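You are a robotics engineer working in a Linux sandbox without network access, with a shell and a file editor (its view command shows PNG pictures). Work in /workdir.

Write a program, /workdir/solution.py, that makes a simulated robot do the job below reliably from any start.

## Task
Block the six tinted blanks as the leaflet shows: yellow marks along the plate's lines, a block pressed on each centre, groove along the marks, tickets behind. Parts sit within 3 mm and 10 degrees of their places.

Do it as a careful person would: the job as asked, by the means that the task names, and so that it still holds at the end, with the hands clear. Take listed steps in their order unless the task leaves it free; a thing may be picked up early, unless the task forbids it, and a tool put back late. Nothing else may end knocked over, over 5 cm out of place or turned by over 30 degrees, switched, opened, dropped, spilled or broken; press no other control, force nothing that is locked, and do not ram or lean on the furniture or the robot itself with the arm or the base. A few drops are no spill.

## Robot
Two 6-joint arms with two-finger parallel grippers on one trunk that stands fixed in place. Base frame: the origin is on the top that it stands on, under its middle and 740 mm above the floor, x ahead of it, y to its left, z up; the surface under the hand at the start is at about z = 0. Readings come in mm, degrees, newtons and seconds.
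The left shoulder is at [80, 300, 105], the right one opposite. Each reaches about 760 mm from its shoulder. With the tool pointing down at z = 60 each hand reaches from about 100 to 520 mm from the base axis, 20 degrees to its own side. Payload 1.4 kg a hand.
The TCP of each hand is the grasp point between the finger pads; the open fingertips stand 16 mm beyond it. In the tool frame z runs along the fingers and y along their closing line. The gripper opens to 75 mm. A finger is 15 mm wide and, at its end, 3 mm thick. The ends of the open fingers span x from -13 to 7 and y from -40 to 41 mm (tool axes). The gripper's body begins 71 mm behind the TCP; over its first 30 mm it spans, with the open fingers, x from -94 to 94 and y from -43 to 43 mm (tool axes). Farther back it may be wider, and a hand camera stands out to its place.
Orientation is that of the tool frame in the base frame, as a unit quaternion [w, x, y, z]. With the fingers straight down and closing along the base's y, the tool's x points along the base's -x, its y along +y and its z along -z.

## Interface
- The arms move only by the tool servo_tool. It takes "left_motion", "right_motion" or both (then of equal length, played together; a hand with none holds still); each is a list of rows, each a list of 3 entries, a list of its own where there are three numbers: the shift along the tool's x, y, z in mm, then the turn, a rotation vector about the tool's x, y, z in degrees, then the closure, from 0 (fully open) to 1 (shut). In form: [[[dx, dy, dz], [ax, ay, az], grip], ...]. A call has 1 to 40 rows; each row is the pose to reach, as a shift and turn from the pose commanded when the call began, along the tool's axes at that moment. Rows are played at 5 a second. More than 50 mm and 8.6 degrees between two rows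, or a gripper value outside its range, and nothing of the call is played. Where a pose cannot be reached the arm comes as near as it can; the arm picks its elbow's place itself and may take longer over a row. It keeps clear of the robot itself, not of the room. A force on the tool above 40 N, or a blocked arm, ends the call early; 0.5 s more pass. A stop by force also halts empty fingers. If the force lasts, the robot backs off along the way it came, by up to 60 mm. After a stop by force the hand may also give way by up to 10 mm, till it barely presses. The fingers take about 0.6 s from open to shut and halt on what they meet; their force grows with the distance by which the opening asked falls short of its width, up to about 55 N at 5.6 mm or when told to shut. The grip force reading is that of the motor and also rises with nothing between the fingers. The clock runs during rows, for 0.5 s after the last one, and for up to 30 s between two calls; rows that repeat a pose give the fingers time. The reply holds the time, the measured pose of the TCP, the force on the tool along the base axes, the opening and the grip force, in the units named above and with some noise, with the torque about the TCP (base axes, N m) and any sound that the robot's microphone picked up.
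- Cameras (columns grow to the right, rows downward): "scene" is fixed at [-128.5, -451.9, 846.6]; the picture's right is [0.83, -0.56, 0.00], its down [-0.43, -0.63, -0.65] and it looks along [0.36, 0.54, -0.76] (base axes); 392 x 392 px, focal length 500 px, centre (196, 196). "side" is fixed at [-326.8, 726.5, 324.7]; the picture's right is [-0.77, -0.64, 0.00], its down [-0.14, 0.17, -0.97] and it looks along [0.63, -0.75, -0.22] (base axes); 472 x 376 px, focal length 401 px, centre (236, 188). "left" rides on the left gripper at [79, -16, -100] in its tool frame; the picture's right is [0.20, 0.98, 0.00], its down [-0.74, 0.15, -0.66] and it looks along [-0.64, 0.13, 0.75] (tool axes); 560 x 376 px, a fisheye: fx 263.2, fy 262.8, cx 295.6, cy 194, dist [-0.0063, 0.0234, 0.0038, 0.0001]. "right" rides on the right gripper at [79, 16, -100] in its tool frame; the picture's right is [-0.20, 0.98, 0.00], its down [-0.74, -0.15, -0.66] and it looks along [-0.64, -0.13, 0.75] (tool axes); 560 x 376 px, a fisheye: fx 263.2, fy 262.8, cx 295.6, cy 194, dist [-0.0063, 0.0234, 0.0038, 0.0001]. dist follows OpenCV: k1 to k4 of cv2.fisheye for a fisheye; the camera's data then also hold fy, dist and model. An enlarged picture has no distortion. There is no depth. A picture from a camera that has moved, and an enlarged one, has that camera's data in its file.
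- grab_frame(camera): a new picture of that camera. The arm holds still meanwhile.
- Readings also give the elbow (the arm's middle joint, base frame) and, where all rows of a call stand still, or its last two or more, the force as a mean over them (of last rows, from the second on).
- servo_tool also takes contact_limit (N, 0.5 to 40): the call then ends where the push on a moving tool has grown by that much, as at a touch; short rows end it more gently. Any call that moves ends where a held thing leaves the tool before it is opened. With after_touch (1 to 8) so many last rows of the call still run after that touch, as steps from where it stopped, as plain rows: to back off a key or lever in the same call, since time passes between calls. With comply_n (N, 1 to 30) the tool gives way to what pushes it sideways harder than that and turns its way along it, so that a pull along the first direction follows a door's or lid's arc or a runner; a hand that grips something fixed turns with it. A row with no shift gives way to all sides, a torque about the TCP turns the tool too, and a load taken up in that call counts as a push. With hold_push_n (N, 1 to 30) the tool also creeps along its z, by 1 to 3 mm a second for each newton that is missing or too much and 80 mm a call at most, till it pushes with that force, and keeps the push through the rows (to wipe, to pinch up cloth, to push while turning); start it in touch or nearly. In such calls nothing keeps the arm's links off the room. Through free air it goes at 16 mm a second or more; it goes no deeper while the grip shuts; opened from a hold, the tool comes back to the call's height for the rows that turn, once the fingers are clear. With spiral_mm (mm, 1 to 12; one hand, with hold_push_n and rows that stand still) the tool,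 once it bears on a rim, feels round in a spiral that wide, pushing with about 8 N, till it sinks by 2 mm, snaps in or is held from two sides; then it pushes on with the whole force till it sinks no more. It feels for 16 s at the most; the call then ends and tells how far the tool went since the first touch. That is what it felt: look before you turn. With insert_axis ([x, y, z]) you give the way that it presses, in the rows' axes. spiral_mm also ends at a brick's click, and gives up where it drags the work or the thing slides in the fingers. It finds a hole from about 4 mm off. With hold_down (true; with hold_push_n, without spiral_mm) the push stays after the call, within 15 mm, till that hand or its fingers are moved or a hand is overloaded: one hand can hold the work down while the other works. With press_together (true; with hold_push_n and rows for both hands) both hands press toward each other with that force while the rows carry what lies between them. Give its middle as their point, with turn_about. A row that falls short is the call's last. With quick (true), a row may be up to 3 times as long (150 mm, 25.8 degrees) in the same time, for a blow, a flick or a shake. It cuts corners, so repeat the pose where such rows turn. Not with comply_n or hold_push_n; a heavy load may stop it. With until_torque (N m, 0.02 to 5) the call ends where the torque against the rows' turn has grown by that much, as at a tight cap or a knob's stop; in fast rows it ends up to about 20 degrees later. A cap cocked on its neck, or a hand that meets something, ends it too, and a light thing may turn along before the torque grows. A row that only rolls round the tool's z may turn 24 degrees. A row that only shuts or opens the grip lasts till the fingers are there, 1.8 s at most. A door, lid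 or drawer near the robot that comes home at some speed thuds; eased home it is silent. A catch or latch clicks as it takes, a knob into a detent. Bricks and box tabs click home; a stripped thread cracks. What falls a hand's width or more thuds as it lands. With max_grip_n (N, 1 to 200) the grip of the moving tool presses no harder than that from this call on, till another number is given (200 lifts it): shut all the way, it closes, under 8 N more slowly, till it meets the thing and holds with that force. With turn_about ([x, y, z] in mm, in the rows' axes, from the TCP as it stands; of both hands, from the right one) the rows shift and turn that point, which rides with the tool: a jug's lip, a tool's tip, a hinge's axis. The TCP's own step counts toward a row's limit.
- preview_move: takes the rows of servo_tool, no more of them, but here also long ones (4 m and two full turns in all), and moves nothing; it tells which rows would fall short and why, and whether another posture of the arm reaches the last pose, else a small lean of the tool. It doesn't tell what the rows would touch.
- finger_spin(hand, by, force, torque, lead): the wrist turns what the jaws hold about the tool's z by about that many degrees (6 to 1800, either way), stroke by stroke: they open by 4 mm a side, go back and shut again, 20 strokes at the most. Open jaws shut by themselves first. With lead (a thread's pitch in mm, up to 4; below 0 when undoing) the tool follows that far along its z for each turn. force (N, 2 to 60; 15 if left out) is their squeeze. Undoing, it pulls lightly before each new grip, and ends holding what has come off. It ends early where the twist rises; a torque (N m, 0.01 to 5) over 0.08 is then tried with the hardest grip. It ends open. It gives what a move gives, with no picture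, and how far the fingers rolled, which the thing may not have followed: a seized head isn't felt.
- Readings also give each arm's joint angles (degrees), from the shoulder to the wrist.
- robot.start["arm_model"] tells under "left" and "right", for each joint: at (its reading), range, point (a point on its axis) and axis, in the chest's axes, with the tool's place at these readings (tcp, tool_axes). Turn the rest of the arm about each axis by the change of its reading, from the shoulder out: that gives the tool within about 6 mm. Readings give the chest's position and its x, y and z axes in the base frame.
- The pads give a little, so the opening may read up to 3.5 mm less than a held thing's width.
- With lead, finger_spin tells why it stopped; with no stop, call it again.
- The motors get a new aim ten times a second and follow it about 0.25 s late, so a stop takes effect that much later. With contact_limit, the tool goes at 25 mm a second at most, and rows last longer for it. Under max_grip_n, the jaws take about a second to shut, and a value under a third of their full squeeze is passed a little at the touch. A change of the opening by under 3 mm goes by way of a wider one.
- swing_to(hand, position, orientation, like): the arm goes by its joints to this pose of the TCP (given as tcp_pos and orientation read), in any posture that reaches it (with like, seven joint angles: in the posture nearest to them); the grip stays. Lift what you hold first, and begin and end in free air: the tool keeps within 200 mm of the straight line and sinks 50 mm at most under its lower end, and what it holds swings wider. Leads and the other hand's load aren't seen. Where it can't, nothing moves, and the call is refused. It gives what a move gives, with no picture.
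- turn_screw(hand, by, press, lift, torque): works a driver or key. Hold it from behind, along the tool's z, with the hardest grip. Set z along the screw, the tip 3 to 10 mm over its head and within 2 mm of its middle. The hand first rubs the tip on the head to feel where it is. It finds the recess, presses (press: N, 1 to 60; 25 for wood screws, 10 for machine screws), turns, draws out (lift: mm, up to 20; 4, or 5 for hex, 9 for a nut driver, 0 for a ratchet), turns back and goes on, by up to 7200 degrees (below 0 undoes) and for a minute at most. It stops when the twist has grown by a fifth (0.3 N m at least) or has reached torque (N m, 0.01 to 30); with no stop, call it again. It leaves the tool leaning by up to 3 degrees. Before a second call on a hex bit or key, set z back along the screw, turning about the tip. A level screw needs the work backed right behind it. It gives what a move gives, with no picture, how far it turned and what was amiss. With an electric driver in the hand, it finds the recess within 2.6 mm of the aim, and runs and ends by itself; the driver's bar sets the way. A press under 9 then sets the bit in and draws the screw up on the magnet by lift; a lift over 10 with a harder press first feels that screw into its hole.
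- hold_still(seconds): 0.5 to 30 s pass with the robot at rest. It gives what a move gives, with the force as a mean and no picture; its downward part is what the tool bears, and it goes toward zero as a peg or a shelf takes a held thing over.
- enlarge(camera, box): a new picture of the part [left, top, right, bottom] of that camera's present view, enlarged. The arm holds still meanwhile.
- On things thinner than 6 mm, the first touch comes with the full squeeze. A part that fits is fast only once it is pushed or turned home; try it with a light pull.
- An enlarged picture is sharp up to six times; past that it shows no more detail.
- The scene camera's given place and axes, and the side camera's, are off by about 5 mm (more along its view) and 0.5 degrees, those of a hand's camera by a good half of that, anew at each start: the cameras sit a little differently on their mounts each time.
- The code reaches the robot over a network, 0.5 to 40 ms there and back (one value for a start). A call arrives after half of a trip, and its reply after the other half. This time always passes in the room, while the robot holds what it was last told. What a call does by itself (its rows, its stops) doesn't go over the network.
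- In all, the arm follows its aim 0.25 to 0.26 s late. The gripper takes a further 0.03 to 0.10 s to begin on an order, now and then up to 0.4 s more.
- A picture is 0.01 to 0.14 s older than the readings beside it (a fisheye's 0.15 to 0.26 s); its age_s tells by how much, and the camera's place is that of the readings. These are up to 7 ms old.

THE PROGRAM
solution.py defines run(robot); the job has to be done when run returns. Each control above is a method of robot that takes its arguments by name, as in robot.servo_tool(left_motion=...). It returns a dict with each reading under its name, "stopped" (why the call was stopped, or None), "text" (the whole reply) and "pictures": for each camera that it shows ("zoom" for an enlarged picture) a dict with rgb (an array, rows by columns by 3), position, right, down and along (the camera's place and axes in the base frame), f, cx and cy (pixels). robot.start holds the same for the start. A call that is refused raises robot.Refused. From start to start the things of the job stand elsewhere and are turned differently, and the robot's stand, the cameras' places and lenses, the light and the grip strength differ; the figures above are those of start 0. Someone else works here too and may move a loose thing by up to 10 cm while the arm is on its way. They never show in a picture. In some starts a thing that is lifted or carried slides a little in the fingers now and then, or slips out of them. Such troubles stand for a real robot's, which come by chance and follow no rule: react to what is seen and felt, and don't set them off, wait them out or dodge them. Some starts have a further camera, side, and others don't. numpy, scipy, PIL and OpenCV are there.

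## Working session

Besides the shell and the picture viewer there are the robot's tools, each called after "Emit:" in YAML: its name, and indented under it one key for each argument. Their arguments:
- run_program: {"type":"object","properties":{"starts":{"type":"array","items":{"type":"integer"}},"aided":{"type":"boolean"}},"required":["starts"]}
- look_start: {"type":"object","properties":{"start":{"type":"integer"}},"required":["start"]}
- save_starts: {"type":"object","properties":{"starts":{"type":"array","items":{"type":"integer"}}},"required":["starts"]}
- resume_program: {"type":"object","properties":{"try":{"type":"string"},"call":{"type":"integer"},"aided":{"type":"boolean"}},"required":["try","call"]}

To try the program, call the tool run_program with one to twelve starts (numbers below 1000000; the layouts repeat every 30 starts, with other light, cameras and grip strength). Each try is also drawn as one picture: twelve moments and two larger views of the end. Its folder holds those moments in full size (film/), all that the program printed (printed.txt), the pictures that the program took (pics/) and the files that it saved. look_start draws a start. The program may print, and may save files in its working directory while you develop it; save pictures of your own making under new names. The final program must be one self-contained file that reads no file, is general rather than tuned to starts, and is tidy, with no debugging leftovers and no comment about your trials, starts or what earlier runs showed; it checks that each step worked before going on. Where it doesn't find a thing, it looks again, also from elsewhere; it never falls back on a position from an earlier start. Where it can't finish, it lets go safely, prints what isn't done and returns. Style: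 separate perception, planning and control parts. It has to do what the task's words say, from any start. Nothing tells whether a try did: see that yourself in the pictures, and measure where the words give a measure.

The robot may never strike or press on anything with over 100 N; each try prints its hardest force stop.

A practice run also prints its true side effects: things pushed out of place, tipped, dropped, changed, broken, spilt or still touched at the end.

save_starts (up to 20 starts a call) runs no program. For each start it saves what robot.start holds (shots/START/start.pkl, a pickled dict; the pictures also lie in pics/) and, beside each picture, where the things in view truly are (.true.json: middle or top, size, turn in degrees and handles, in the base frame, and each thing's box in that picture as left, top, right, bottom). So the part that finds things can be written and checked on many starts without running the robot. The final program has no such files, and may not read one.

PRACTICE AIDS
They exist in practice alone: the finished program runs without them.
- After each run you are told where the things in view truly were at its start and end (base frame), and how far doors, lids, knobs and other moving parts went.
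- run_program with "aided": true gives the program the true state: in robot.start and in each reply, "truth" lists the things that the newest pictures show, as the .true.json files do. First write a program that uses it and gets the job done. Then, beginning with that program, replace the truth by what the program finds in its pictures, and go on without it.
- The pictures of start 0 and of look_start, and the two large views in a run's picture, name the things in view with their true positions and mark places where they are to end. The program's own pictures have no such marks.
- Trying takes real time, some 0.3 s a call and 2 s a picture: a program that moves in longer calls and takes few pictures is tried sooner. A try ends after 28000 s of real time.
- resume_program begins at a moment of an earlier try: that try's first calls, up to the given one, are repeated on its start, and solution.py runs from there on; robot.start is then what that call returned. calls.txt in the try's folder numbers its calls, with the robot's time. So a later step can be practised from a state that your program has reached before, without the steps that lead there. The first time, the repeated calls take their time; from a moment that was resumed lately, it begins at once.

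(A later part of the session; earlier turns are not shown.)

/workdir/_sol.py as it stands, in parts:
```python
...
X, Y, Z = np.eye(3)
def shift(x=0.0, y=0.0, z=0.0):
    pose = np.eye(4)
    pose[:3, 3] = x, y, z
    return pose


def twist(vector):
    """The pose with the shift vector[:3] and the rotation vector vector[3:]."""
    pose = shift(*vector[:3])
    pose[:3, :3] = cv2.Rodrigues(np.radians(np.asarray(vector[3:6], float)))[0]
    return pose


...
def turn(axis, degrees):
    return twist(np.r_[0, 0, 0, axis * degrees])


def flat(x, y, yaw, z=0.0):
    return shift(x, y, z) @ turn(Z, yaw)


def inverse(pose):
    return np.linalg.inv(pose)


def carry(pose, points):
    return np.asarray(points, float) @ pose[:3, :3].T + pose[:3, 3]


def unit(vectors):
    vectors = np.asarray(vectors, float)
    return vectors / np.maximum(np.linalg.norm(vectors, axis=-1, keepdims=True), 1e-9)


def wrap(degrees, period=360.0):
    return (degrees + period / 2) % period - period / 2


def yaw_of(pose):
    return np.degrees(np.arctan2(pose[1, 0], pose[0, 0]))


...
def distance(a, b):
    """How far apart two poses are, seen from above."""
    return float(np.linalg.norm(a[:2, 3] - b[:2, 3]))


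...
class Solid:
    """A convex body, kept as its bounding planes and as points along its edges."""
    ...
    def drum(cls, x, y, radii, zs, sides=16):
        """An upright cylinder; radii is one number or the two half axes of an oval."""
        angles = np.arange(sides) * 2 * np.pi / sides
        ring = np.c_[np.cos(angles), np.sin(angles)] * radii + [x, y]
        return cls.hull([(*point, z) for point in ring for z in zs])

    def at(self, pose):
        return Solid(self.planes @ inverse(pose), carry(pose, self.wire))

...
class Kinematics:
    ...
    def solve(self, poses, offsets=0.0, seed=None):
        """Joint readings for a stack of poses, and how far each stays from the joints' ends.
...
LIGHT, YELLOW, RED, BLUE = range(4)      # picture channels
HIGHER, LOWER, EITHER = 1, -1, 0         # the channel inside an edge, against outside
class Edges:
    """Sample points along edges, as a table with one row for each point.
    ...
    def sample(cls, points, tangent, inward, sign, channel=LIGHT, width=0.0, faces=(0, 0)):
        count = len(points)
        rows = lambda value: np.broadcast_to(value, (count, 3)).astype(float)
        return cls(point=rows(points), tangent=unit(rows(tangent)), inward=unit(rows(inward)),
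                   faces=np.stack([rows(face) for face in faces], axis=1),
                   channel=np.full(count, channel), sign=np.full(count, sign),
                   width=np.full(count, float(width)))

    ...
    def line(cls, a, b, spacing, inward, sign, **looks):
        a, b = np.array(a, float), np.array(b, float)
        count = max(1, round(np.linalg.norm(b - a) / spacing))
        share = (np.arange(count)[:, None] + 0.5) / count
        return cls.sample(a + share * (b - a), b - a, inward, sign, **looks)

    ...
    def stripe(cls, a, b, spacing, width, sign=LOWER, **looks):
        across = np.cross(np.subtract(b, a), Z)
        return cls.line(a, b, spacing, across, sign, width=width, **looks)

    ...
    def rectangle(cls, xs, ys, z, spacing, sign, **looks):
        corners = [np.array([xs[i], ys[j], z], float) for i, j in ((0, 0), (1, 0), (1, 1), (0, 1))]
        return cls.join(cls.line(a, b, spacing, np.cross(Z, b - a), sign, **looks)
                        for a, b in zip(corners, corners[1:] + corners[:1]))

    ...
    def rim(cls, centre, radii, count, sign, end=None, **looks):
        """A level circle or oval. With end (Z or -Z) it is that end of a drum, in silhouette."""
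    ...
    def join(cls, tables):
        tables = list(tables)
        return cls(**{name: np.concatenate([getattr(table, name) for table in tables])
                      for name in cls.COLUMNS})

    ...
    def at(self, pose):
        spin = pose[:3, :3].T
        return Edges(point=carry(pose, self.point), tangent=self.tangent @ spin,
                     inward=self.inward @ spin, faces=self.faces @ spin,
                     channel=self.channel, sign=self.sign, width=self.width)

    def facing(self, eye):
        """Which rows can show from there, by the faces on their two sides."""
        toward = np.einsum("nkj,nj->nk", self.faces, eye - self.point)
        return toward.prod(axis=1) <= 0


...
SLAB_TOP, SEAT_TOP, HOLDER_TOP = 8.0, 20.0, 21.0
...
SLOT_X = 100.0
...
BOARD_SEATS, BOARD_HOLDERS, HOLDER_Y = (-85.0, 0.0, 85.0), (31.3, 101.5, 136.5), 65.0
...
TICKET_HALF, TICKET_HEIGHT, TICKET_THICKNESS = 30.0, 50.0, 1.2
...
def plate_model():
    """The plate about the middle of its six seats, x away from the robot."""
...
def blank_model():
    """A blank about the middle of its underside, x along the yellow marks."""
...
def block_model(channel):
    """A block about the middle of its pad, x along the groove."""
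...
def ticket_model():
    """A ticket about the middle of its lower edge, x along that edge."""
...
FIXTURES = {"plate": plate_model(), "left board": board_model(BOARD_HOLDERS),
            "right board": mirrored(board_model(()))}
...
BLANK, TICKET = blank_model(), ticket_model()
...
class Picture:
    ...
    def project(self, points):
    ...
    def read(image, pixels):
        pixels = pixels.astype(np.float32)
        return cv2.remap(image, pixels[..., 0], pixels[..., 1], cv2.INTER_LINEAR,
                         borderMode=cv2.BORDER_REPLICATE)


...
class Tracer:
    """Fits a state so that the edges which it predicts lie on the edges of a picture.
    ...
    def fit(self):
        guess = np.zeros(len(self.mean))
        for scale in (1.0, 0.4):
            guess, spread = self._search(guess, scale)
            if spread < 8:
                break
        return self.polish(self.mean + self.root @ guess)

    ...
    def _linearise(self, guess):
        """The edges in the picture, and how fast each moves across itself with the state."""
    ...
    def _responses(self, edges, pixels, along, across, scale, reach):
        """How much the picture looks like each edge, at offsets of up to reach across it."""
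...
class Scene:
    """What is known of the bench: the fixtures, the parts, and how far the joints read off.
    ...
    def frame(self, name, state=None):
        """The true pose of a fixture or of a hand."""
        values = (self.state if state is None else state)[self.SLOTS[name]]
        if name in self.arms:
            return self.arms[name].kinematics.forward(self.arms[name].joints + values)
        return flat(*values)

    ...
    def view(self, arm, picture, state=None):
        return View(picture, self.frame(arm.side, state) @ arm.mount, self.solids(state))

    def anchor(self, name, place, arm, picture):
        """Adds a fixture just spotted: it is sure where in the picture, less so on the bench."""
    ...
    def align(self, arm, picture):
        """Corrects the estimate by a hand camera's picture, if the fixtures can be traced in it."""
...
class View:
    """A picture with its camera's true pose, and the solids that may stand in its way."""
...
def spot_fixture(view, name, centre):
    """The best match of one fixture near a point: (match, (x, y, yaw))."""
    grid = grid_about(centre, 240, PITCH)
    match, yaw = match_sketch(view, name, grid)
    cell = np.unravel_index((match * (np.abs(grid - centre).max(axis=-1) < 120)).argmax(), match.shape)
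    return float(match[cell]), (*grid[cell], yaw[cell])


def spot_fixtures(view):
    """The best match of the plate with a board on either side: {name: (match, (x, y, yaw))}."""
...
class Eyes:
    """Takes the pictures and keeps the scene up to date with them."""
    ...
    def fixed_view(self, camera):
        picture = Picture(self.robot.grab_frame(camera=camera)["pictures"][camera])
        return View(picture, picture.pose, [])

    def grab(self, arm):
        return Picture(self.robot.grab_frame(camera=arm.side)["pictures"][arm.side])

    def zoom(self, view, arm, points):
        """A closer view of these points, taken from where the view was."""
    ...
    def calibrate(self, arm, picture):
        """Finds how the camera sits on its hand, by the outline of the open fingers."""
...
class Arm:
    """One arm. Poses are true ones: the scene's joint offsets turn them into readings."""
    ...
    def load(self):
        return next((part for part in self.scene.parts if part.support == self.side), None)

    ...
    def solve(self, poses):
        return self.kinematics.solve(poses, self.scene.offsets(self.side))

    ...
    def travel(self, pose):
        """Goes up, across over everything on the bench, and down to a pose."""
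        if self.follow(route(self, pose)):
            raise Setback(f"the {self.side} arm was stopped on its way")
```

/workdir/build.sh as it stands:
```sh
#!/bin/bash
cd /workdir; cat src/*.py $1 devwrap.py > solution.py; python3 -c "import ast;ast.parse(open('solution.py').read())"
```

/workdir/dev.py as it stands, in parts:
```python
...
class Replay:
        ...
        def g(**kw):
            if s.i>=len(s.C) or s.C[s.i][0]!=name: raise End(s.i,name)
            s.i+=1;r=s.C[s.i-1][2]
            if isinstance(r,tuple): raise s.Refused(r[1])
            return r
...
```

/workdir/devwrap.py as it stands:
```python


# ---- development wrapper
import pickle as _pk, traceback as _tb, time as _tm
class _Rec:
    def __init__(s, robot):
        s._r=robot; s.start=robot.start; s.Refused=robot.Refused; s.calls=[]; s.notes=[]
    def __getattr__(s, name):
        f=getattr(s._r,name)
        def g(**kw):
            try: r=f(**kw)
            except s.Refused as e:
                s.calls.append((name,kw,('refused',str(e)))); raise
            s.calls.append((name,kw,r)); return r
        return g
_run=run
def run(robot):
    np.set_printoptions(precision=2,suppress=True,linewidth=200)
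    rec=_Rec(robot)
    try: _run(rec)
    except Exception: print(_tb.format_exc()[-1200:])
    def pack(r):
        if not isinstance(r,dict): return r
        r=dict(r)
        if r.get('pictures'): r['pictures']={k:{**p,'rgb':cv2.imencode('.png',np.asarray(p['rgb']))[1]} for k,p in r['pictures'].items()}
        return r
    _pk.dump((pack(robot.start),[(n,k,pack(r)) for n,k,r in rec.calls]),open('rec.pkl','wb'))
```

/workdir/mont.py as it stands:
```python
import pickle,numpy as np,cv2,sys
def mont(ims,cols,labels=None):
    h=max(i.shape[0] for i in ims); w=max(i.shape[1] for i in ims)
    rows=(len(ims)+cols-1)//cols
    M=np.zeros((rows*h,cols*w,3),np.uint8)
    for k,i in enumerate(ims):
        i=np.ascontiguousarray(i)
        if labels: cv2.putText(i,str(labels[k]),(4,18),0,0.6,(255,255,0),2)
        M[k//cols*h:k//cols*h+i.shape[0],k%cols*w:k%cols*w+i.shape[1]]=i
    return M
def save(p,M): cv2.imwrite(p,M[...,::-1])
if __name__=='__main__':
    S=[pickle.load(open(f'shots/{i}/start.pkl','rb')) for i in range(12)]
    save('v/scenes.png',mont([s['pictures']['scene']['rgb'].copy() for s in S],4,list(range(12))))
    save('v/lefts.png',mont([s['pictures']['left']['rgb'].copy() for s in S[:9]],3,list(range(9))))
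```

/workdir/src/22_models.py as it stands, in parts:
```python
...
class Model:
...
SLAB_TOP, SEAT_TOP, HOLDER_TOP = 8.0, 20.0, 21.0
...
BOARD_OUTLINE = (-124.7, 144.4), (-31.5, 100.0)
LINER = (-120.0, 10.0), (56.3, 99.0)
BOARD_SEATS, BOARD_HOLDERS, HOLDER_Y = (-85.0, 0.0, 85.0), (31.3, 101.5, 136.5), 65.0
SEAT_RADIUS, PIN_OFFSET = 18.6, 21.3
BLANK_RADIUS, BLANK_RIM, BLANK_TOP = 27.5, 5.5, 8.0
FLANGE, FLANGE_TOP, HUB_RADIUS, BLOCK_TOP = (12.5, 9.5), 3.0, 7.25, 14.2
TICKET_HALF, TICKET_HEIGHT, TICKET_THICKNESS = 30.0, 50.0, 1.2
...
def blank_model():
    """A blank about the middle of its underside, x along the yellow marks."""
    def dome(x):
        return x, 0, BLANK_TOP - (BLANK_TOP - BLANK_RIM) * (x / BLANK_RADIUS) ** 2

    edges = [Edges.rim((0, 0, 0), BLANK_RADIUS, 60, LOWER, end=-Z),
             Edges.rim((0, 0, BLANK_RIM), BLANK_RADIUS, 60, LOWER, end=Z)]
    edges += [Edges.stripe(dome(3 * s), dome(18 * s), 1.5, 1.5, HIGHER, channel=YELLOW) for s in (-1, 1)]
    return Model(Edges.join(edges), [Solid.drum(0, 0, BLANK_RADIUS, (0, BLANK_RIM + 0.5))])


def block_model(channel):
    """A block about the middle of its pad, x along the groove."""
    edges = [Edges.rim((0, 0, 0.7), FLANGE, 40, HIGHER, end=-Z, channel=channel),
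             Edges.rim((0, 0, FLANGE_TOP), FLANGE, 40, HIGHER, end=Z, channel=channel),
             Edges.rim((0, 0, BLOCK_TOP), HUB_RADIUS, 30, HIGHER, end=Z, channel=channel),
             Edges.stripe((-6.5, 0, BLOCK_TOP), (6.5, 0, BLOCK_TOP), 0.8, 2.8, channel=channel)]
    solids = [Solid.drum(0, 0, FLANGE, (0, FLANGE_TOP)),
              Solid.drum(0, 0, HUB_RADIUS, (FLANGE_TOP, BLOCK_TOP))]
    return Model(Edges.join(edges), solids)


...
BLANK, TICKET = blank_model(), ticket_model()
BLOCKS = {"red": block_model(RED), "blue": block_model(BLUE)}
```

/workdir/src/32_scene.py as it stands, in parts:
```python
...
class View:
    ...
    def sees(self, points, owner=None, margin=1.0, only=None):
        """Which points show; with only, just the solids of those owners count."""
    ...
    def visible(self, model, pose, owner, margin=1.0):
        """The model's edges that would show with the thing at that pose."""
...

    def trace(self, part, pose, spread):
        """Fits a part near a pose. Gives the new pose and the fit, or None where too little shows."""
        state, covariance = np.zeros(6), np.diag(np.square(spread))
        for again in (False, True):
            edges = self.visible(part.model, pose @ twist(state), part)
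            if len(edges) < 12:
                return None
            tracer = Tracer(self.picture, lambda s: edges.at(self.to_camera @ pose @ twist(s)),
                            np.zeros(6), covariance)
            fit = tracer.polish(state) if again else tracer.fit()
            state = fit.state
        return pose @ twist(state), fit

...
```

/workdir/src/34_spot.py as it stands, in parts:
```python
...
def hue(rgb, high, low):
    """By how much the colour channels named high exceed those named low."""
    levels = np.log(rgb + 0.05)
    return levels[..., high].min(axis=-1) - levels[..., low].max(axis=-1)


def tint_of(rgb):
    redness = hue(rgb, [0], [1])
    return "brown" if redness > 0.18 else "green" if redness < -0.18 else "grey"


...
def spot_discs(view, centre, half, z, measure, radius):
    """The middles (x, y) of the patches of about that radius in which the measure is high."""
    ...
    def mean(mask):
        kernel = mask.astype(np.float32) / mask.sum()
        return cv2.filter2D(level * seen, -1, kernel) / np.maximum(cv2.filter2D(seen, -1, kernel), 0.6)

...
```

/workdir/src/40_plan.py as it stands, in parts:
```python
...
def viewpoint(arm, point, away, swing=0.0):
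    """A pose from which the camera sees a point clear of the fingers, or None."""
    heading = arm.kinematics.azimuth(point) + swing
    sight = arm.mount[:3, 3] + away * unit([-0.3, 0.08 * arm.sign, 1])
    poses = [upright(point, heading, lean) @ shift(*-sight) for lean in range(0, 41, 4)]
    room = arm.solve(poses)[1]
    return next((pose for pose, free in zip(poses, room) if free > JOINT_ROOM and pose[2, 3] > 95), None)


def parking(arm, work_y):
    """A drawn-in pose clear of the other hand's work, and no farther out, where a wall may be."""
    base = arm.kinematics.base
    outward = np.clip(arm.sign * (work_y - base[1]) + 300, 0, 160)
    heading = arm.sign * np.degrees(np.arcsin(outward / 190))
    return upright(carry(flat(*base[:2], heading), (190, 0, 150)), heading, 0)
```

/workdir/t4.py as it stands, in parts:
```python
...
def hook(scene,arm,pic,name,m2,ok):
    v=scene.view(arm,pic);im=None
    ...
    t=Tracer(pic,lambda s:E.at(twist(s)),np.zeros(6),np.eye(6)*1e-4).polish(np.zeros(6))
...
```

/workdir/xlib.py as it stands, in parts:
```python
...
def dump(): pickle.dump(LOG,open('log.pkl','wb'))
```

View /workdir/v/a.png

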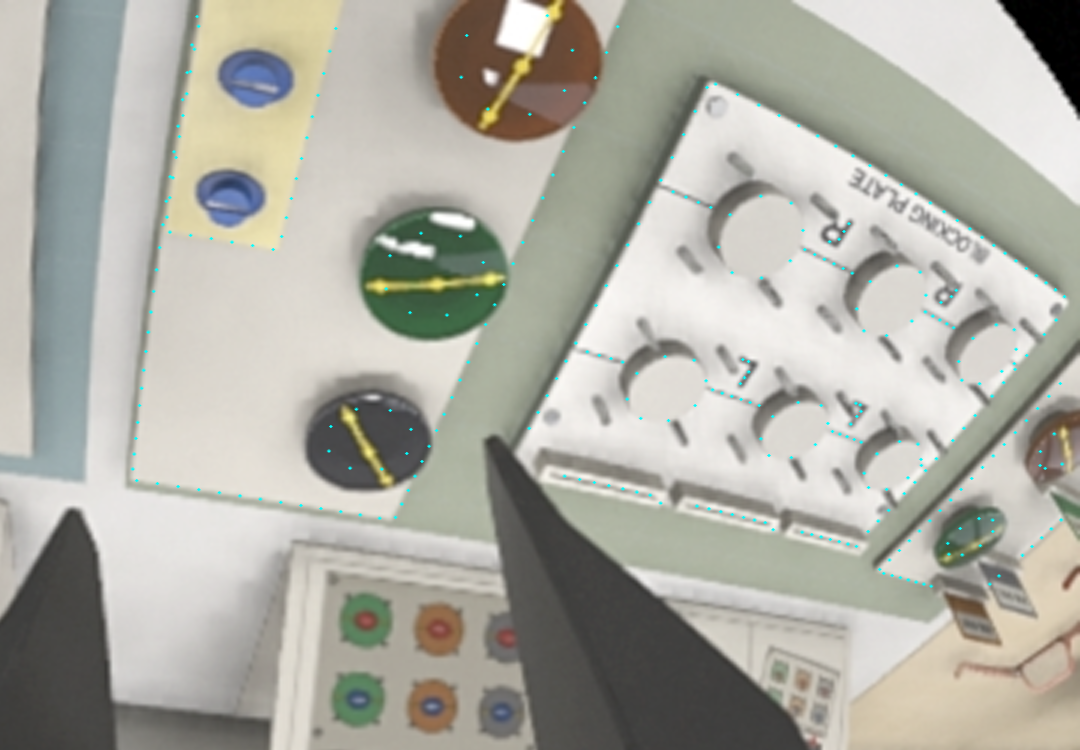

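```bash
cd /workdir && python3 - <<'E'
s=open('src/40_plan.py').read()
s=s.replace("unit([-0.3, 0.08 * arm.sign, 1])","unit([-0.45, 0.12 * arm.sign, 1])")
open('src/40_plan.py','w').write(s)
E
cat > x1.py <<'E'


def run(robot, hook=None):
    scene=Scene(); arms={s:Arm(robot,s,scene) for s in ("left","right")}; eyes=Eyes(robot,scene)
    rough=spot_fixtures(eyes.fixed_view("scene"))
    arms["right"].travel(parking(arms["right"],rough["right board"][1][1]-80))
    for name,(m,place) in rough.items():
        sg=1 if name[0]=='l' else -1
        arm=arms["left"]
        if name=="right board" and place[1]<-60:
            arm.travel(parking(arm,rough['plate'][1][1]+80)); arm=arms["right"]
        for k,(dx,dy,away,swing) in enumerate(((0,35,330,0),(-60,45,230,35),(0,0,230,-35),(60,50,230,0)) if name!='plate' else ((0,0,330,0),)):
            point=carry(flat(*place),(dx,dy*sg,SLAB_TOP))
            goal=viewpoint(arm,point,away,swing)
            if goal is None: continue
            arm.travel(goal); pic=eyes.grab(arm)
            if not arm.calibrated: eyes.calibrate(arm,pic)
            m2=0
            if name not in scene.fixtures:
                m2,p2=spot_fixture(scene.view(arm,pic),name,place[:2]); scene.anchor(name,p2,arm,pic)
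            ok=scene.align(arm,pic)
            zs=[]
            if k:
                for r in (110,35):
                    zs.append(eyes.zoom(scene.view(arm,pic),arm,carry(scene.frame(name),np.add((dx,dy*sg,16),[(-r,-r,0),(r,r,0),(r,-r,0),(-r,r,0)]))))
            if hook: hook(scene,arm,pic,name,zs)
            print(name[0],round(m2,2),int(ok),end='; ')
E
./build.sh x1.py
```

```text
(no output)
```

Emit:
run_program:
  starts: [13,26]

```text
start 13: the program ran to its end; ended at 41 s after 34 calls; force stops 0; side effects: none; picture: runs/012_start13/film.png
truly, at the start (base frame, mm): tinted blank middle [239.0, 379.0, 24.0], turned -56.0 degrees; edging block middle [210.0, 449.0, 16.0], turned -47.0 degrees; tinted blank middle [268.0, -18.0, 24.0], turned -140.0 degrees; edging block middle [83.0, -95.0, 16.0], turned -90.0 degrees; job ticket middle [427.0, 441.0, 33.0], turned -91.0 degrees; tinted blank middle [98.0, -18.0, 24.0], turned -10.0 degrees; edging block middle [270.0, 455.0, 16.0], turned -91.0 degrees; tinted blank middle [324.0, 378.0, 24.0], turned -116.0 degrees; edging block middle [128.0, -95.0, 16.0], turned -90.0 degrees; job ticket middle [462.0, 441.0, 33.0], turned -91.0 degrees; tinted blank middle [409.0, 376.0, 24.0], turned -31.0 degrees; edging block middle [315.0, 455.0, 16.0], turned -91.0 degrees; tinted blank middle [183.0, -18.0, 24.0], turned -70.0 degrees; edging block middle [173.0, -95.0, 16.0], turned -90.0 degrees; job ticket middle [357.0, 442.0, 33.0], turned -91.0 degrees; teal right temple middle [200.0, 629.0, 7.0], turned to 0.0 degrees (shut 0.0, open 89.0)
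truly, at the end (base frame, mm): tinted blank middle [239.0, 379.0, 24.0], turned -56.0 degrees; edging block middle [210.0, 449.0, 16.0], turned -47.0 degrees; tinted blank middle [268.0, -18.0, 24.0], turned -140.0 degrees; edging block middle [83.0, -95.0, 16.0], turned -90.0 degrees; job ticket middle [427.0, 441.0, 33.0], turned -91.0 degrees; tinted blank middle [98.0, -18.0, 24.0], turned -10.0 degrees; edging block middle [270.0, 455.0, 16.0], turned -91.0 degrees; tinted blank middle [324.0, 378.0, 24.0], turned -116.0 degrees; edging block middle [128.0, -95.0, 16.0], turned -90.0 degrees; job ticket middle [462.0, 441.0, 33.0], turned -91.0 degrees; tinted blank middle [409.0, 376.0, 24.0], turned -31.0 degrees; edging block middle [315.0, 455.0, 16.0], turned -91.0 degrees; tinted blank middle [183.0, -18.0, 24.0], turned -70.0 degrees; edging block middle [173.0, -95.0, 16.0], turned -90.0 degrees; job ticket middle [357.0, 442.0, 33.0], turned -91.0 degrees; blank board middle [193.0, -52.0, 10.0], turned -90.0 degrees
truly, parts that move: teal right temple turns from 0 (shut) to 89 (open) degrees: 0 at the start, 0 to 0 on the way, 0 at the end; right frame hinge turns from 0 (shut) to 80 (open) degrees: 0 at the start, 0 to 0 on the way, 0 at the end
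p 0.45 1; l 0.42 1; l 0 1; l 0 1; l 0 1; r 0.41 1; r 0 1; r 0 1; r 0 1;

start 26: the program ran to its end; ended at 40 s after 35 calls; force stops 0; side effects: none; picture: runs/012_start26/film.png
truly, at the start (base frame, mm): tinted blank middle [259.0, 254.0, 24.0], turned -49.0 degrees; edging block middle [236.0, 329.0, 16.0], turned -84.0 degrees; tinted blank middle [432.0, -123.0, 24.0], turned -147.0 degrees; edging block middle [239.0, -177.0, 16.0], turned -97.0 degrees; job ticket middle [438.0, 339.0, 33.0], turned -84.0 degrees; tinted blank middle [263.0, -102.0, 24.0], turned -17.0 degrees; edging block middle [281.0, 334.0, 16.0], turned -84.0 degrees; tinted blank middle [344.0, 263.0, 24.0], turned -109.0 degrees; edging block middle [284.0, -182.0, 16.0], turned -97.0 degrees; job ticket middle [473.0, 342.0, 33.0], turned -84.0 degrees; tinted blank middle [428.0, 272.0, 24.0], turned -24.0 degrees; edging block middle [339.0, 327.0, 16.0], turned 32.0 degrees; tinted blank middle [348.0, -112.0, 24.0], turned -77.0 degrees; edging block middle [329.0, -188.0, 16.0], turned -97.0 degrees; job ticket middle [369.0, 331.0, 33.0], turned -84.0 degrees; right safety lens middle [358.0, -306.0, 23.0], turned -90.0 degrees
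truly, at the end (base frame, mm): tinted blank middle [259.0, 254.0, 24.0], turned -49.0 degrees; edging block middle [236.0, 329.0, 16.0], turned -84.0 degrees; tinted blank middle [432.0, -123.0, 24.0], turned -147.0 degrees; edging block middle [239.0, -177.0, 16.0], turned -97.0 degrees; job ticket middle [438.0, 339.0, 33.0], turned -84.0 degrees; tinted blank middle [263.0, -102.0, 24.0], turned -17.0 degrees; edging block middle [281.0, 334.0, 16.0], turned -84.0 degrees; tinted blank middle [344.0, 263.0, 24.0], turned -109.0 degrees; edging block middle [284.0, -182.0, 16.0], turned -97.0 degrees; job ticket middle [473.0, 342.0, 33.0], turned -84.0 degrees; tinted blank middle [428.0, 272.0, 24.0], turned -24.0 degrees; edging block middle [339.0, 327.0, 16.0], turned 32.0 degrees; tinted blank middle [348.0, -112.0, 24.0], turned -77.0 degrees; edging block middle [329.0, -188.0, 16.0], turned -97.0 degrees; job ticket middle [369.0, 331.0, 33.0], turned -84.0 degrees; blank board middle [354.0, -147.0, 10.0], turned -97.0 degrees
truly, parts that move: teal right temple turns from 0 (shut) to 89 (open) degrees: 0 at the start, 0 to 0 on the way, 0 at the end
p 0.42 1; l 0.4 1; l 0 1; l 0 1; l 0 1; r 0.35 1; r 0 1; r 0 1; r 0 1;
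```

```bash
cd /workdir && cat > t5.py <<'E'
from dev import *
exec(open('x1.py').read())
ims=[];V=[]
def hook(scene,arm,pic,name,zs):
    V.append((run_id,name,scene.view(arm,pic),zs,{n:scene.frame(n) for n in scene.fixtures}))
    if zs: ims.append(zs[1].picture.rgb.astype(np.uint8))
for run_id in (13,26): run(Replay(run_id),hook)
import _sol
pickle.dump(V,open('views.pkl','wb'))
save('v/a.png',mont([cv2.resize(i,(420,420),interpolation=cv2.INTER_AREA) for i in ims],4))
E
python3 t5.py
```

```text
p 0.45 1; l 0.42 1; l 0 1; l 0 1; l 0 1; r 0.41 1; r 0 1; r 0 1; r 0 1; p 0.42 1; l 0.4 1; l 0 1; l 0 1; l 0 1; r 0.35 1; r 0 1; r 0 1; r 0 1; 
```

View /workdir/v/a.png

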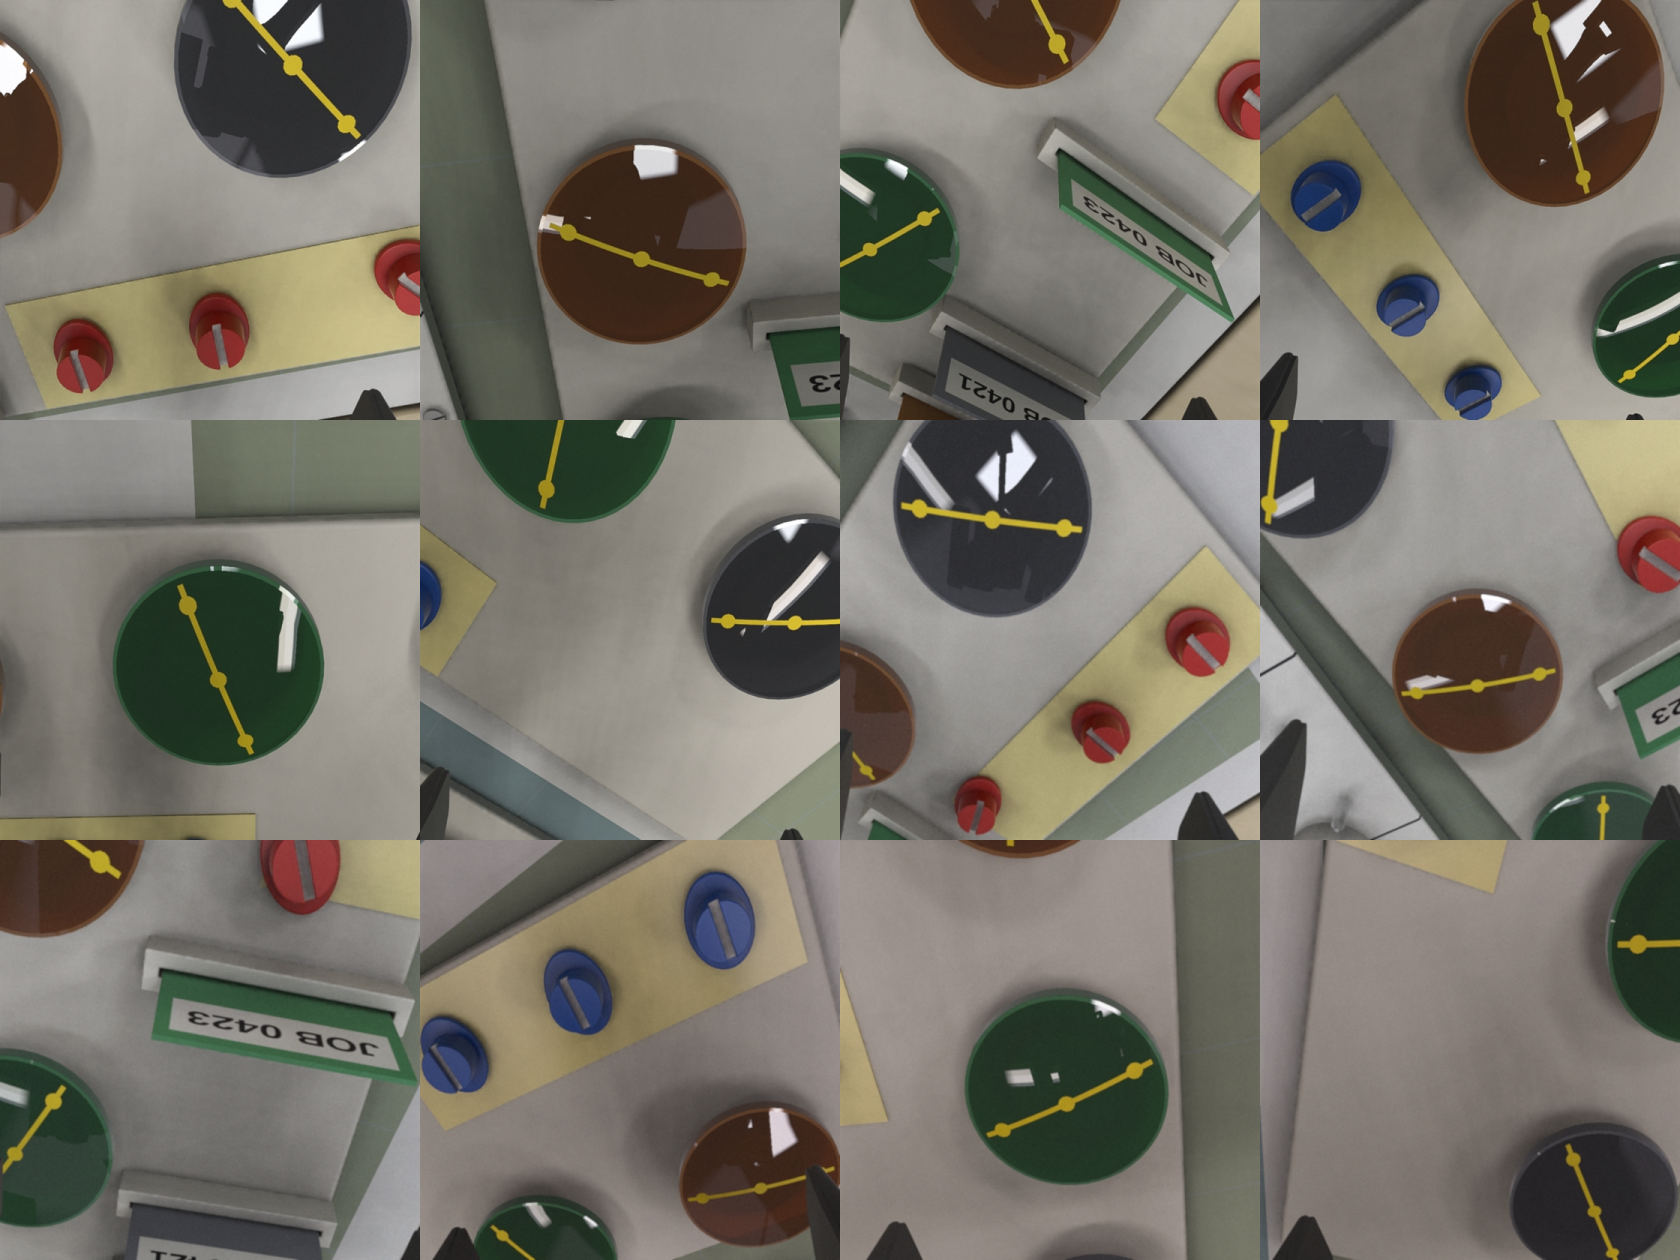

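```bash
cd /workdir && python3 - <<'E'
s=open('src/22_models.py').read()
s=s.replace('''LINER = (-120.0, 10.0), (56.3, 99.0)
''','''LINER = (-120.0, 10.0), (56.3, 99.0)
MARK_WIDTH, DOT_RADIUS, DOT_X, GROOVE_WIDTH, PAD = 1.5, 2.3, 20.0, 2.8, 0.5
''')
s=s.replace('''    edges += [Edges.stripe(dome(3 * s), dome(18 * s), 1.5, 1.5, HIGHER, channel=YELLOW) for s in (-1, 1)]
''','''    edges += [Edges.stripe(dome(side * 4), dome(side * 16), 1.0, MARK_WIDTH, HIGHER, channel=YELLOW)
              for side in (-1, 1)]
    edges += [Edges.rim(dome(x), DOT_RADIUS, 6, HIGHER, channel=YELLOW) for x in (-DOT_X, 0, DOT_X)]
''').replace("Edges.rim((0, 0, 0.7), FLANGE","Edges.rim((0, 0, PAD), FLANGE").replace("0.8, 2.8, channel","0.8, GROOVE_WIDTH, channel")
s=s.replace('''    solids = [Solid.drum(0, 0, FLANGE, (0, FLANGE_TOP)),''','''    for angle in range(0, 360, 10):
        side = Edges.line((HUB_RADIUS, 0, FLANGE_TOP + 4), (HUB_RADIUS, 0, BLOCK_TOP - 1), 1.2, -X, HIGHER,
                          channel=channel, faces=(turn(Z, -5)[:3, 0], turn(Z, 5)[:3, 0]))
        edges.append(side.at(turn(Z, angle)))
    solids = [Solid.drum(0, 0, FLANGE, (0, FLANGE_TOP)),''')
open('src/22_models.py','w').write(s)
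E
cat >> src/34_spot.py <<'E'


def darkness(rgb):
    return (0.55 - rgb.mean(axis=-1)) / 0.2


def block_colour(colour):
    high, low = ([0], [1, 2]) if colour == "red" else ([2], [0, 1])
    return lambda rgb: (hue(rgb, high, low) - 0.15) / 0.25


def tint_at(view, kind, pose):
    if kind == "blank":
        points = [(x, y, BLANK_TOP - 1) for x in range(-18, 19, 4) for y in (-15, -10, -6, 6, 10, 15)]
    else:
        points = [(x, 0, TICKET_HEIGHT - 2.5) for x in range(-26, 27, 2)]
    points = carry(pose, points)
    seen = view.sees(points, only=("left", "right"))
    return tint_of(view.colour(points[seen] if seen.any() else points))


def best_trace(view, model, guesses, spread, part=None):
    """Of several guesses at a part's pose, the one that traces best, or None if none does."""
    traces = [view.trace(model, guess, spread, part) for guess in guesses]
    traces = [(fit.share, pose) for pose, fit in filter(None, traces) if fit.share > 0.6]
    return max(traces, key=lambda trace: trace[0])[1] if traces else None


def spot_parts(view, kind, centre, half):
    """The blanks or blocks that stand within half of the centre: (colour, pose) for each."""
    def turned(point, z):
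        return [flat(*point, yaw, z) for yaw in range(0, 180, 30)]

    found = []
    if kind == "blank":
        for point in spot_discs(view, centre, half, SEAT_TOP + BLANK_RIM, darkness, BLANK_RADIUS):
            pose = best_trace(view, BLANK, turned(point, SEAT_TOP), (4, 4, 2, 1, 1, 12))
            if pose is not None:
                found.append((tint_at(view, kind, pose), pose))
    else:
        for colour, model in BLOCKS.items():
            for point in spot_discs(view, centre, half, SLAB_TOP + 6, block_colour(colour), 11):
                pose = best_trace(view, model, turned(point, SLAB_TOP), (3, 3, 1, 1, 1, 12))
                if pose is not None:
                    found.append((colour, pose))
    return found
E
python3 - <<'E'
s=open('/workdir/src/32_scene.py').read()
s=s.replace("def trace(self, part, pose, spread):","def trace(self, model, pose, spread, part=None):").replace("self.visible(part.model, pose @ twist(state), part)","self.visible(model, pose @ twist(state), part)")
open('/workdir/src/32_scene.py','w').write(s)
E
cat > t6.py <<'E'
from dev import *
import time
V=pickle.load(open('views.pkl','rb'))
for run_id,name,v,zs,F in V:
    if name=='plate':continue
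    t=time.time();B=F[name];print(run_id,name,end=' ')
    for kind in('blank','block'):
        for c,p in spot_parts(v,kind,B[:2,3],150):
            l=inverse(B)@p;print(c,np.round([*l[:3,3],wrap(yaw_of(l),180)]),end=' ')
    print(round(time.time()-t,1))
E
python3 t6.py
```

```text
13 left board grey [-84.   1.  17. -55.] brown [-0. -0. 19. 65.] green [ 83.   0.  20. -29.] red [-115.   70.    8.  -52.] red [-55.  77.   8.  88.] red [-10.  77.   8.  74.] 2.4
13 left board grey [-85.   1.  18. -55.] brown [ 0.  0. 18. 64.] green [ 84.   0.  19. -30.] red [-116.   71.    8.  -50.] red [-55.  78.   8.  90.] red [-10.  77.   8.  89.] 2.9
13 left board grey [-85.   0.  19. -54.] brown [ 0.  0. 18. 65.] green [ 85.   1.  19. -30.] red [-55.  78.   8. -89.] red [-10.  77.   8.  89.] 3.0
13 left board brown [-0. -0. 18. 65.] green [ 85.   0.  19. -30.] red [-56.  78.   8. -89.] red [-10.  78.   8. -90.] 2.3
13 right board brown [-85.  -1.  19. -10.] green [  0.  -1.  18. -70.] grey [84. -1. 19. 39.] blue [-100.  -76.    8.   89.] blue [-55. -76.   8. -90.] blue [-10. -77.   8. -90.] 2.6
13 right board brown [-85.   0.  18. -10.] green [  0.  -0.  19. -70.] grey [84. -1. 20. 39.] blue [-100.  -78.    8.  -89.] blue [-55. -77.   8. -89.] blue [-10. -78.   8. -87.] 2.9
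13 right board brown [-84.  -1.  19. -10.] green [  0.  -1.  18. -70.] grey [86. -1. 19. 40.] blue [-55. -77.   8.  88.] blue [-10. -79.   8.  90.] 2.1
13 right board green [  0.  -0.  18. -70.] grey [86. -1. 18. 40.] blue [-100.  -77.    8.   88.] blue [-55. -78.   8.  89.] blue [-10. -78.   8.  90.] 1.5
26 left board grey [-85.   0.  19. -55.] brown [-0. -0. 20. 64.] green [ 85.   0.  19. -30.] red [ 2. 64.  8. 25.] 1.6
26 left board grey [-85.   0.  17. -55.] brown [ 0. -0. 18. 65.] red [-100.   78.    8.   89.] red [-55.  77.   8.  87.] red [ 2. 64.  8. 26.] 2.0
26 left board grey [-85.  -1.  17. -55.] brown [ 1. -0. 19. 65.] green [ 86.  -0.  19. -30.] red [-54.  78.   8. -90.] red [ 4. 65.  8. 24.] 1.9
26 left board brown [ 1. -1. 17. 65.] green [ 86.  -0.  18. -30.] 1.6
26 right board brown [-85.   0.  19. -10.] green [  1.  -0.  19. -67.] grey [86. -1. 19. 40.] blue [-100.  -77.    8.   78.] 2.3
26 right board brown [-85.  -0.  19.  -7.] green [  0.  -1.  20. -70.] grey [84. -1. 21. 43.] blue [-55. -77.   8. -89.] blue [ -9. -77.   8. -90.] 1.9
26 right board brown [-85.  -0.  18. -10.] green [  0.   0.  19. -70.] grey [85. -1. 19. 40.] blue [-100.  -77.    8.  -90.] blue [-55. -77.   8. -88.] blue [-10. -78.   8. -86.] 1.8
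26 right board green [  0.   0.  18. -70.] grey [86. -1. 18. 40.] blue [-10. -78.   8. -89.] 0.8
```

```bash
cd /workdir && cat > ba4.py <<'E'
from dev import *
import _sol as S_
V=pickle.load(open('views.pkl','rb'))
D=dict(bx0=-124.7,bx1=144.4,by0=-31.5,by1=100,bz=8,lx0=-120,lx1=10,ly0=56.3,ly1=99,lz=8.2,rx0=-124.7,rx1=144.4,ry0=-31.5,ry1=100,mx0=-120,mx1=10,my0=56.3,my1=99,
 px0=-85,px1=114.7,py=124.5,BLANK_RADIUS=27.5,BLANK_RIM=5.5,BLANK_TOP=8,DOT_RADIUS=2.3,DOT_X=20,fa=12.5,fb=9.5,FLANGE_TOP=3,HUB_RADIUS=7.25,BLOCK_TOP=14.2,PAD=.5,TICKET_HALF=30,TICKET_HEIGHT=50,TICKET_THICKNESS=1.2,HOLDER_TOP=21,SLOT_X=100,sz=20,kz=8.5)
K=list(D)
def fixedcount(cls,a,b,spacing,inward,sign,**looks):
    a,b=np.array(a,float),np.array(b,float);key=len(CNT['cur']);n=CNT['base'][key] if CNT['base'] else max(1,round(np.linalg.norm(b-a)/spacing));CNT['cur'].append(n)
    sh=(np.arange(n)[:,None]+.5)/n;return cls.sample(a+sh*(b-a),b-a,inward,sign,**looks)
CNT=dict(cur=[],base=None);Edges.line=classmethod(fixedcount)
def models(d):
    CNT['cur']=[]
    for k in d:
        if k.isupper(): setattr(S_,k,d[k])
    S_.FLANGE=(d['fa'],d['fb']);S_.PLATE_OUTLINE=(d['px0'],d['px1']),(-d['py'],d['py'])
    M={'plate':S_.plate_model().edges,'blank':S_.blank_model().edges.at(shift(z=d['sz']-20)),'red':S_.block_model(RED).edges.at(shift(z=d['kz']-8)),'blue':S_.block_model(BLUE).edges.at(shift(z=d['kz']-8)),'ticket':S_.ticket_model().edges}
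    for n,b,l,f in(('left board','b','l',np.eye(4)),('right board','r','m',np.diag([1,-1,1,1.]))):
        M[n]=Edges.join([Edges.rectangle((d[b+'x0'],d[b+'x1']),(d[b+'y0'],d[b+'y1']),d['bz'],4,EITHER),Edges.rectangle((d[l+'x0'],d[l+'x1']),(d[l+'y0'],d[l+'y1']),d['lz'],4,HIGHER,channel=YELLOW)]).at(f)
    CNT['base']=CNT['cur'];return M
SOL={**{n:m.solids for n,m in FIXTURES.items()},'blank':BLANK.solids,'red':BLOCKS['red'].solids,'blue':BLOCKS['red'].solids,'ticket':TICKET.solids}
# objects: [run, model key, parent, pose, sigma]
O=[]
for run in (13,26):
    F=[v for v in V if v[0]==run][-1][4];base=len(O)
    for n in F: O.append([run,n,None,F[n],np.array([3,3,0,0,0,1.])*(n!='plate')])
    for bi,n,yaws in((1,'left board',(-55,65,-30)),(2,'right board',(-10,-70,40))):
        for x,y in zip(BOARD_SEATS,yaws): O.append([run,'blank',base+bi,flat(x,0,y,20),np.array([.05,.05,0,0,0,1])])
        got=[]
        for r,name,v,zs,FF in V:
            if r==run and name==n:
                for c,p in spot_parts(v,'block',FF[n][:2,3],150):
                    l=inverse(FF[n])@p
                    if all(distance(l,g)>10 for g in got): got.append(l);O.append([run,c,base+bi,flat(*l[:2,3],yaw_of(l),8),np.array([2,2,0,0,0,8])])
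    for x in BOARD_HOLDERS: O.append([run,'ticket',base+1,flat(x,65,-90,8),np.array([1,1,0,3,0,.3])])
X_=[np.zeros(6) for o in O];Cc=[np.zeros(6) for v in V]
def world(i,X): 
    o=O[i];p=o[3]@twist(X[i]);return p if o[2] is None else world(o[2],X)@p
nK=len(K);N=nK+6*len(O)+6*len(V);d=dict(D)
for reach in (4,3,2,1.5,1,1):
    M=models(d);dM=[models({**d,k:d[k]+.02}) for k in K];H=np.zeros((N,N));g=np.zeros(N);stat={}
    for vi,(run,name,v,zs,FF) in enumerate(V):
        corr=FF['plate']@inverse(world([i for i,o in enumerate(O) if o[0]==run][0],X_))
        objs=[i for i,o in enumerate(O) if o[0]==run]
        sol=[(i,s.at(corr@world(i,X_))) for i in objs for s in SOL[O[i][1]]]+[p for p in v.solids if p[0] in('left','right')]
        for w in [v]+zs:
            cam=lambda c:inverse(w.pose@twist(c))@corr
            vw=View(w.picture,w.pose@twist(Cc[vi]),sol)
            for i in objs:
                key=O[i][1];W=world(i,X_);e=M[key].at(corr@W)
                m=e.facing(vw.eye)&vw.sees(e.point,i,1.)
                if m.sum()<8 or np.linalg.norm((corr@W)[:3,3]-vw.eye)>450: continue
                T=cam(Cc[vi])@W;t=Tracer(w.picture,lambda s:M[key][m].at(T),np.zeros(1),np.eye(1));*seen,_=t._linearise(np.zeros(1))
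                pxmm=np.median(seen[4]) if key!='ticket' else w.picture.focal[0]/250;R,off=t._responses(*seen,max(2.5,reach*pxmm))
                j=1+R[:,1:-1].argmax(1);r=np.arange(len(j));a,b,c=R[r,j-1],R[r,j],R[r,j+1];gap=off[j]+.5*np.clip(.5*(a-c)/np.minimum(a-2*b+c,-1e-9),-1,1)
                wt=np.clip((b-.03)/.06,0,1)*(b>=a)*(b>=c)/(1+(gap/max(.7,reach*pxmm/2.5))**2)**2/t.noise**2*(1 if w is not v else .5)
                px,n=seen[1],seen[3];dd=lambda P:((w.picture.project(P)-px)*n).sum(1)/.02
                idx=[];J=[];P0=M[key].point[m]
                for k in range(nK):
                    P=dM[k][key].point[m]
                    if abs(P-P0).max()>1e-9: idx.append(k);J.append(dd(carry(T,P)))
                for a_ in range(6):
                    e6=np.eye(6)[a_]*.02;idx.append(nK+6*len(O)+6*vi+a_);J.append(dd(carry(cam(Cc[vi]+e6)@W,P0)))
                    for oi in (i,O[i][2]):
                        if oi is not None and O[oi][4][a_]>0:
                            X2=list(X_);X2[oi]=X_[oi]+e6;idx.append(nK+6*oi+a_);J.append(dd(carry(cam(Cc[vi])@world(i,X2),P0)))
                J=np.array(J);H[np.ix_(idx,idx)]+=(J*wt)@J.T;g[idx]+=(J*wt)@gap
                stat.setdefault(key,[]).extend((gap/np.maximum(seen[4],.3))[b>.06])
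    sig=np.r_[np.full(nK,2.),np.concatenate([o[4]+1e-4 for o in O]),np.tile([4,4,4,1,1,1],len(V))]
    cur=np.r_[[d[k]-D[k] for k in K],np.concatenate(X_),np.concatenate(Cc)]
    H+=np.diag(sig**-2);st=np.linalg.solve(H,g-cur/sig**2);cur+=st
    d={k:D[k]+x for k,x in zip(K,cur)};X_=list(cur[nK:nK+6*len(O)].reshape(-1,6));Cc=list(cur[nK+6*len(O):].reshape(-1,6))
    print({k:round(float(np.median(np.abs(s))),2) for k,s in stat.items()})
sd=np.sqrt(np.diag(np.linalg.inv(H)));print(' '.join(f'{k}={d[k]:.2f}({s:.2f})' for k,s in zip(K,sd)))
for o,x in zip(O,X_):
    if o[1]=='ticket': print(x)
print(np.array(Cc)[:,:3].round(1).tolist())
E
time python3 ba4.py
```

```text
{'plate': 0.22, 'left board': 0.32, 'right board': 0.31, 'blank': 0.5, 'red': 0.66, 'blue': 0.62, 'ticket': 1.02}
{'plate': 0.19, 'left board': 0.16, 'right board': 0.16, 'blank': 0.2, 'red': 0.32, 'blue': 0.3, 'ticket': 0.27}
{'plate': 0.17, 'left board': 0.14, 'right board': 0.14, 'blank': 0.18, 'red': 0.32, 'blue': 0.27, 'ticket': 0.14}
{'plate': 0.17, 'left board': 0.14, 'right board': 0.14, 'blank': 0.16, 'red': 0.3, 'blue': 0.26, 'ticket': 0.13}
{'plate': 0.16, 'left board': 0.12, 'right board': 0.14, 'blank': 0.15, 'red': 0.3, 'blue': 0.26, 'ticket': 0.12}
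{'plate': 0.16, 'left board': 0.12, 'right board': 0.14, 'blank': 0.15, 'red': 0.28, 'blue': 0.25, 'ticket': 0.12}
bx0=-124.51(0.05) bx1=144.78(0.12) by0=-31.61(0.03) by1=99.81(0.06) bz=5.60(0.08) lx0=-120.04(0.07) lx1=10.12(0.05) ly0=55.84(0.04) ly1=98.15(0.06) lz=7.57(0.09) rx0=-124.47(0.06) rx1=144.87(0.08) ry0=-31.69(0.03) ry1=99.39(0.05) mx0=-120.10(0.06) mx1=10.03(0.05) my0=55.92(0.04) my1=98.21(0.05) px0=-84.96(0.04) px1=114.76(0.08) py=125.01(0.03) BLANK_RADIUS=27.26(0.02) BLANK_RIM=5.79(0.12) BLANK_TOP=8.84(0.05) DOT_RADIUS=2.30(0.02) DOT_X=20.00(2.00) fa=12.28(0.02) fb=9.33(0.02) FLANGE_TOP=2.79(1.00) HUB_RADIUS=7.71(0.03) BLOCK_TOP=12.72(1.00) PAD=1.58(1.00) TICKET_HALF=29.99(0.04) TICKET_HEIGHT=47.35(0.32) TICKET_THICKNESS=1.08(0.24) HOLDER_TOP=21.10(0.24) SLOT_X=100.07(0.20) sz=18.12(0.08) kz=7.89(1.00)
[ 0.11 -0.4   0.   -2.73  0.    0.04]
[ 0.06 -0.63  0.   -2.9   0.    0.03]
[-0.27  0.17  0.   -2.54  0.   -0.04]
[ 0.05 -0.32  0.   -2.65  0.    0.  ]
[ 0.12 -0.7   0.   -2.82  0.   -0.01]
[ 0.08 -0.12  0.   -2.86  0.    0.02]
[[0.3, 0.4, -0.4], [0.6, -0.4, -0.1], [1.0, -0.7, 1.2], [0.8, -1.1, 0.8], [1.9, 0.3, 2.7], [0.0, -0.2, 0.2], [-1.3, -0.6, 1.4], [0.3, 0.2, 1.0], [-1.1, 0.6, 1.5], [-0.6, 0.7, -1.3], [1.7, 0.5, 2.2], [0.8, -0.3, 2.1], [0.7, -1.9, 1.1], [2.0, -0.4, 2.7], [-0.7, -2.4, 1.6], [-0.8, -2.7, 2.2], [-1.6, 0.1, 1.4], [-1.7, -0.8, 2.0]]
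real	0m57.796s
user	1m7.921s
sys	0m0.763s
```

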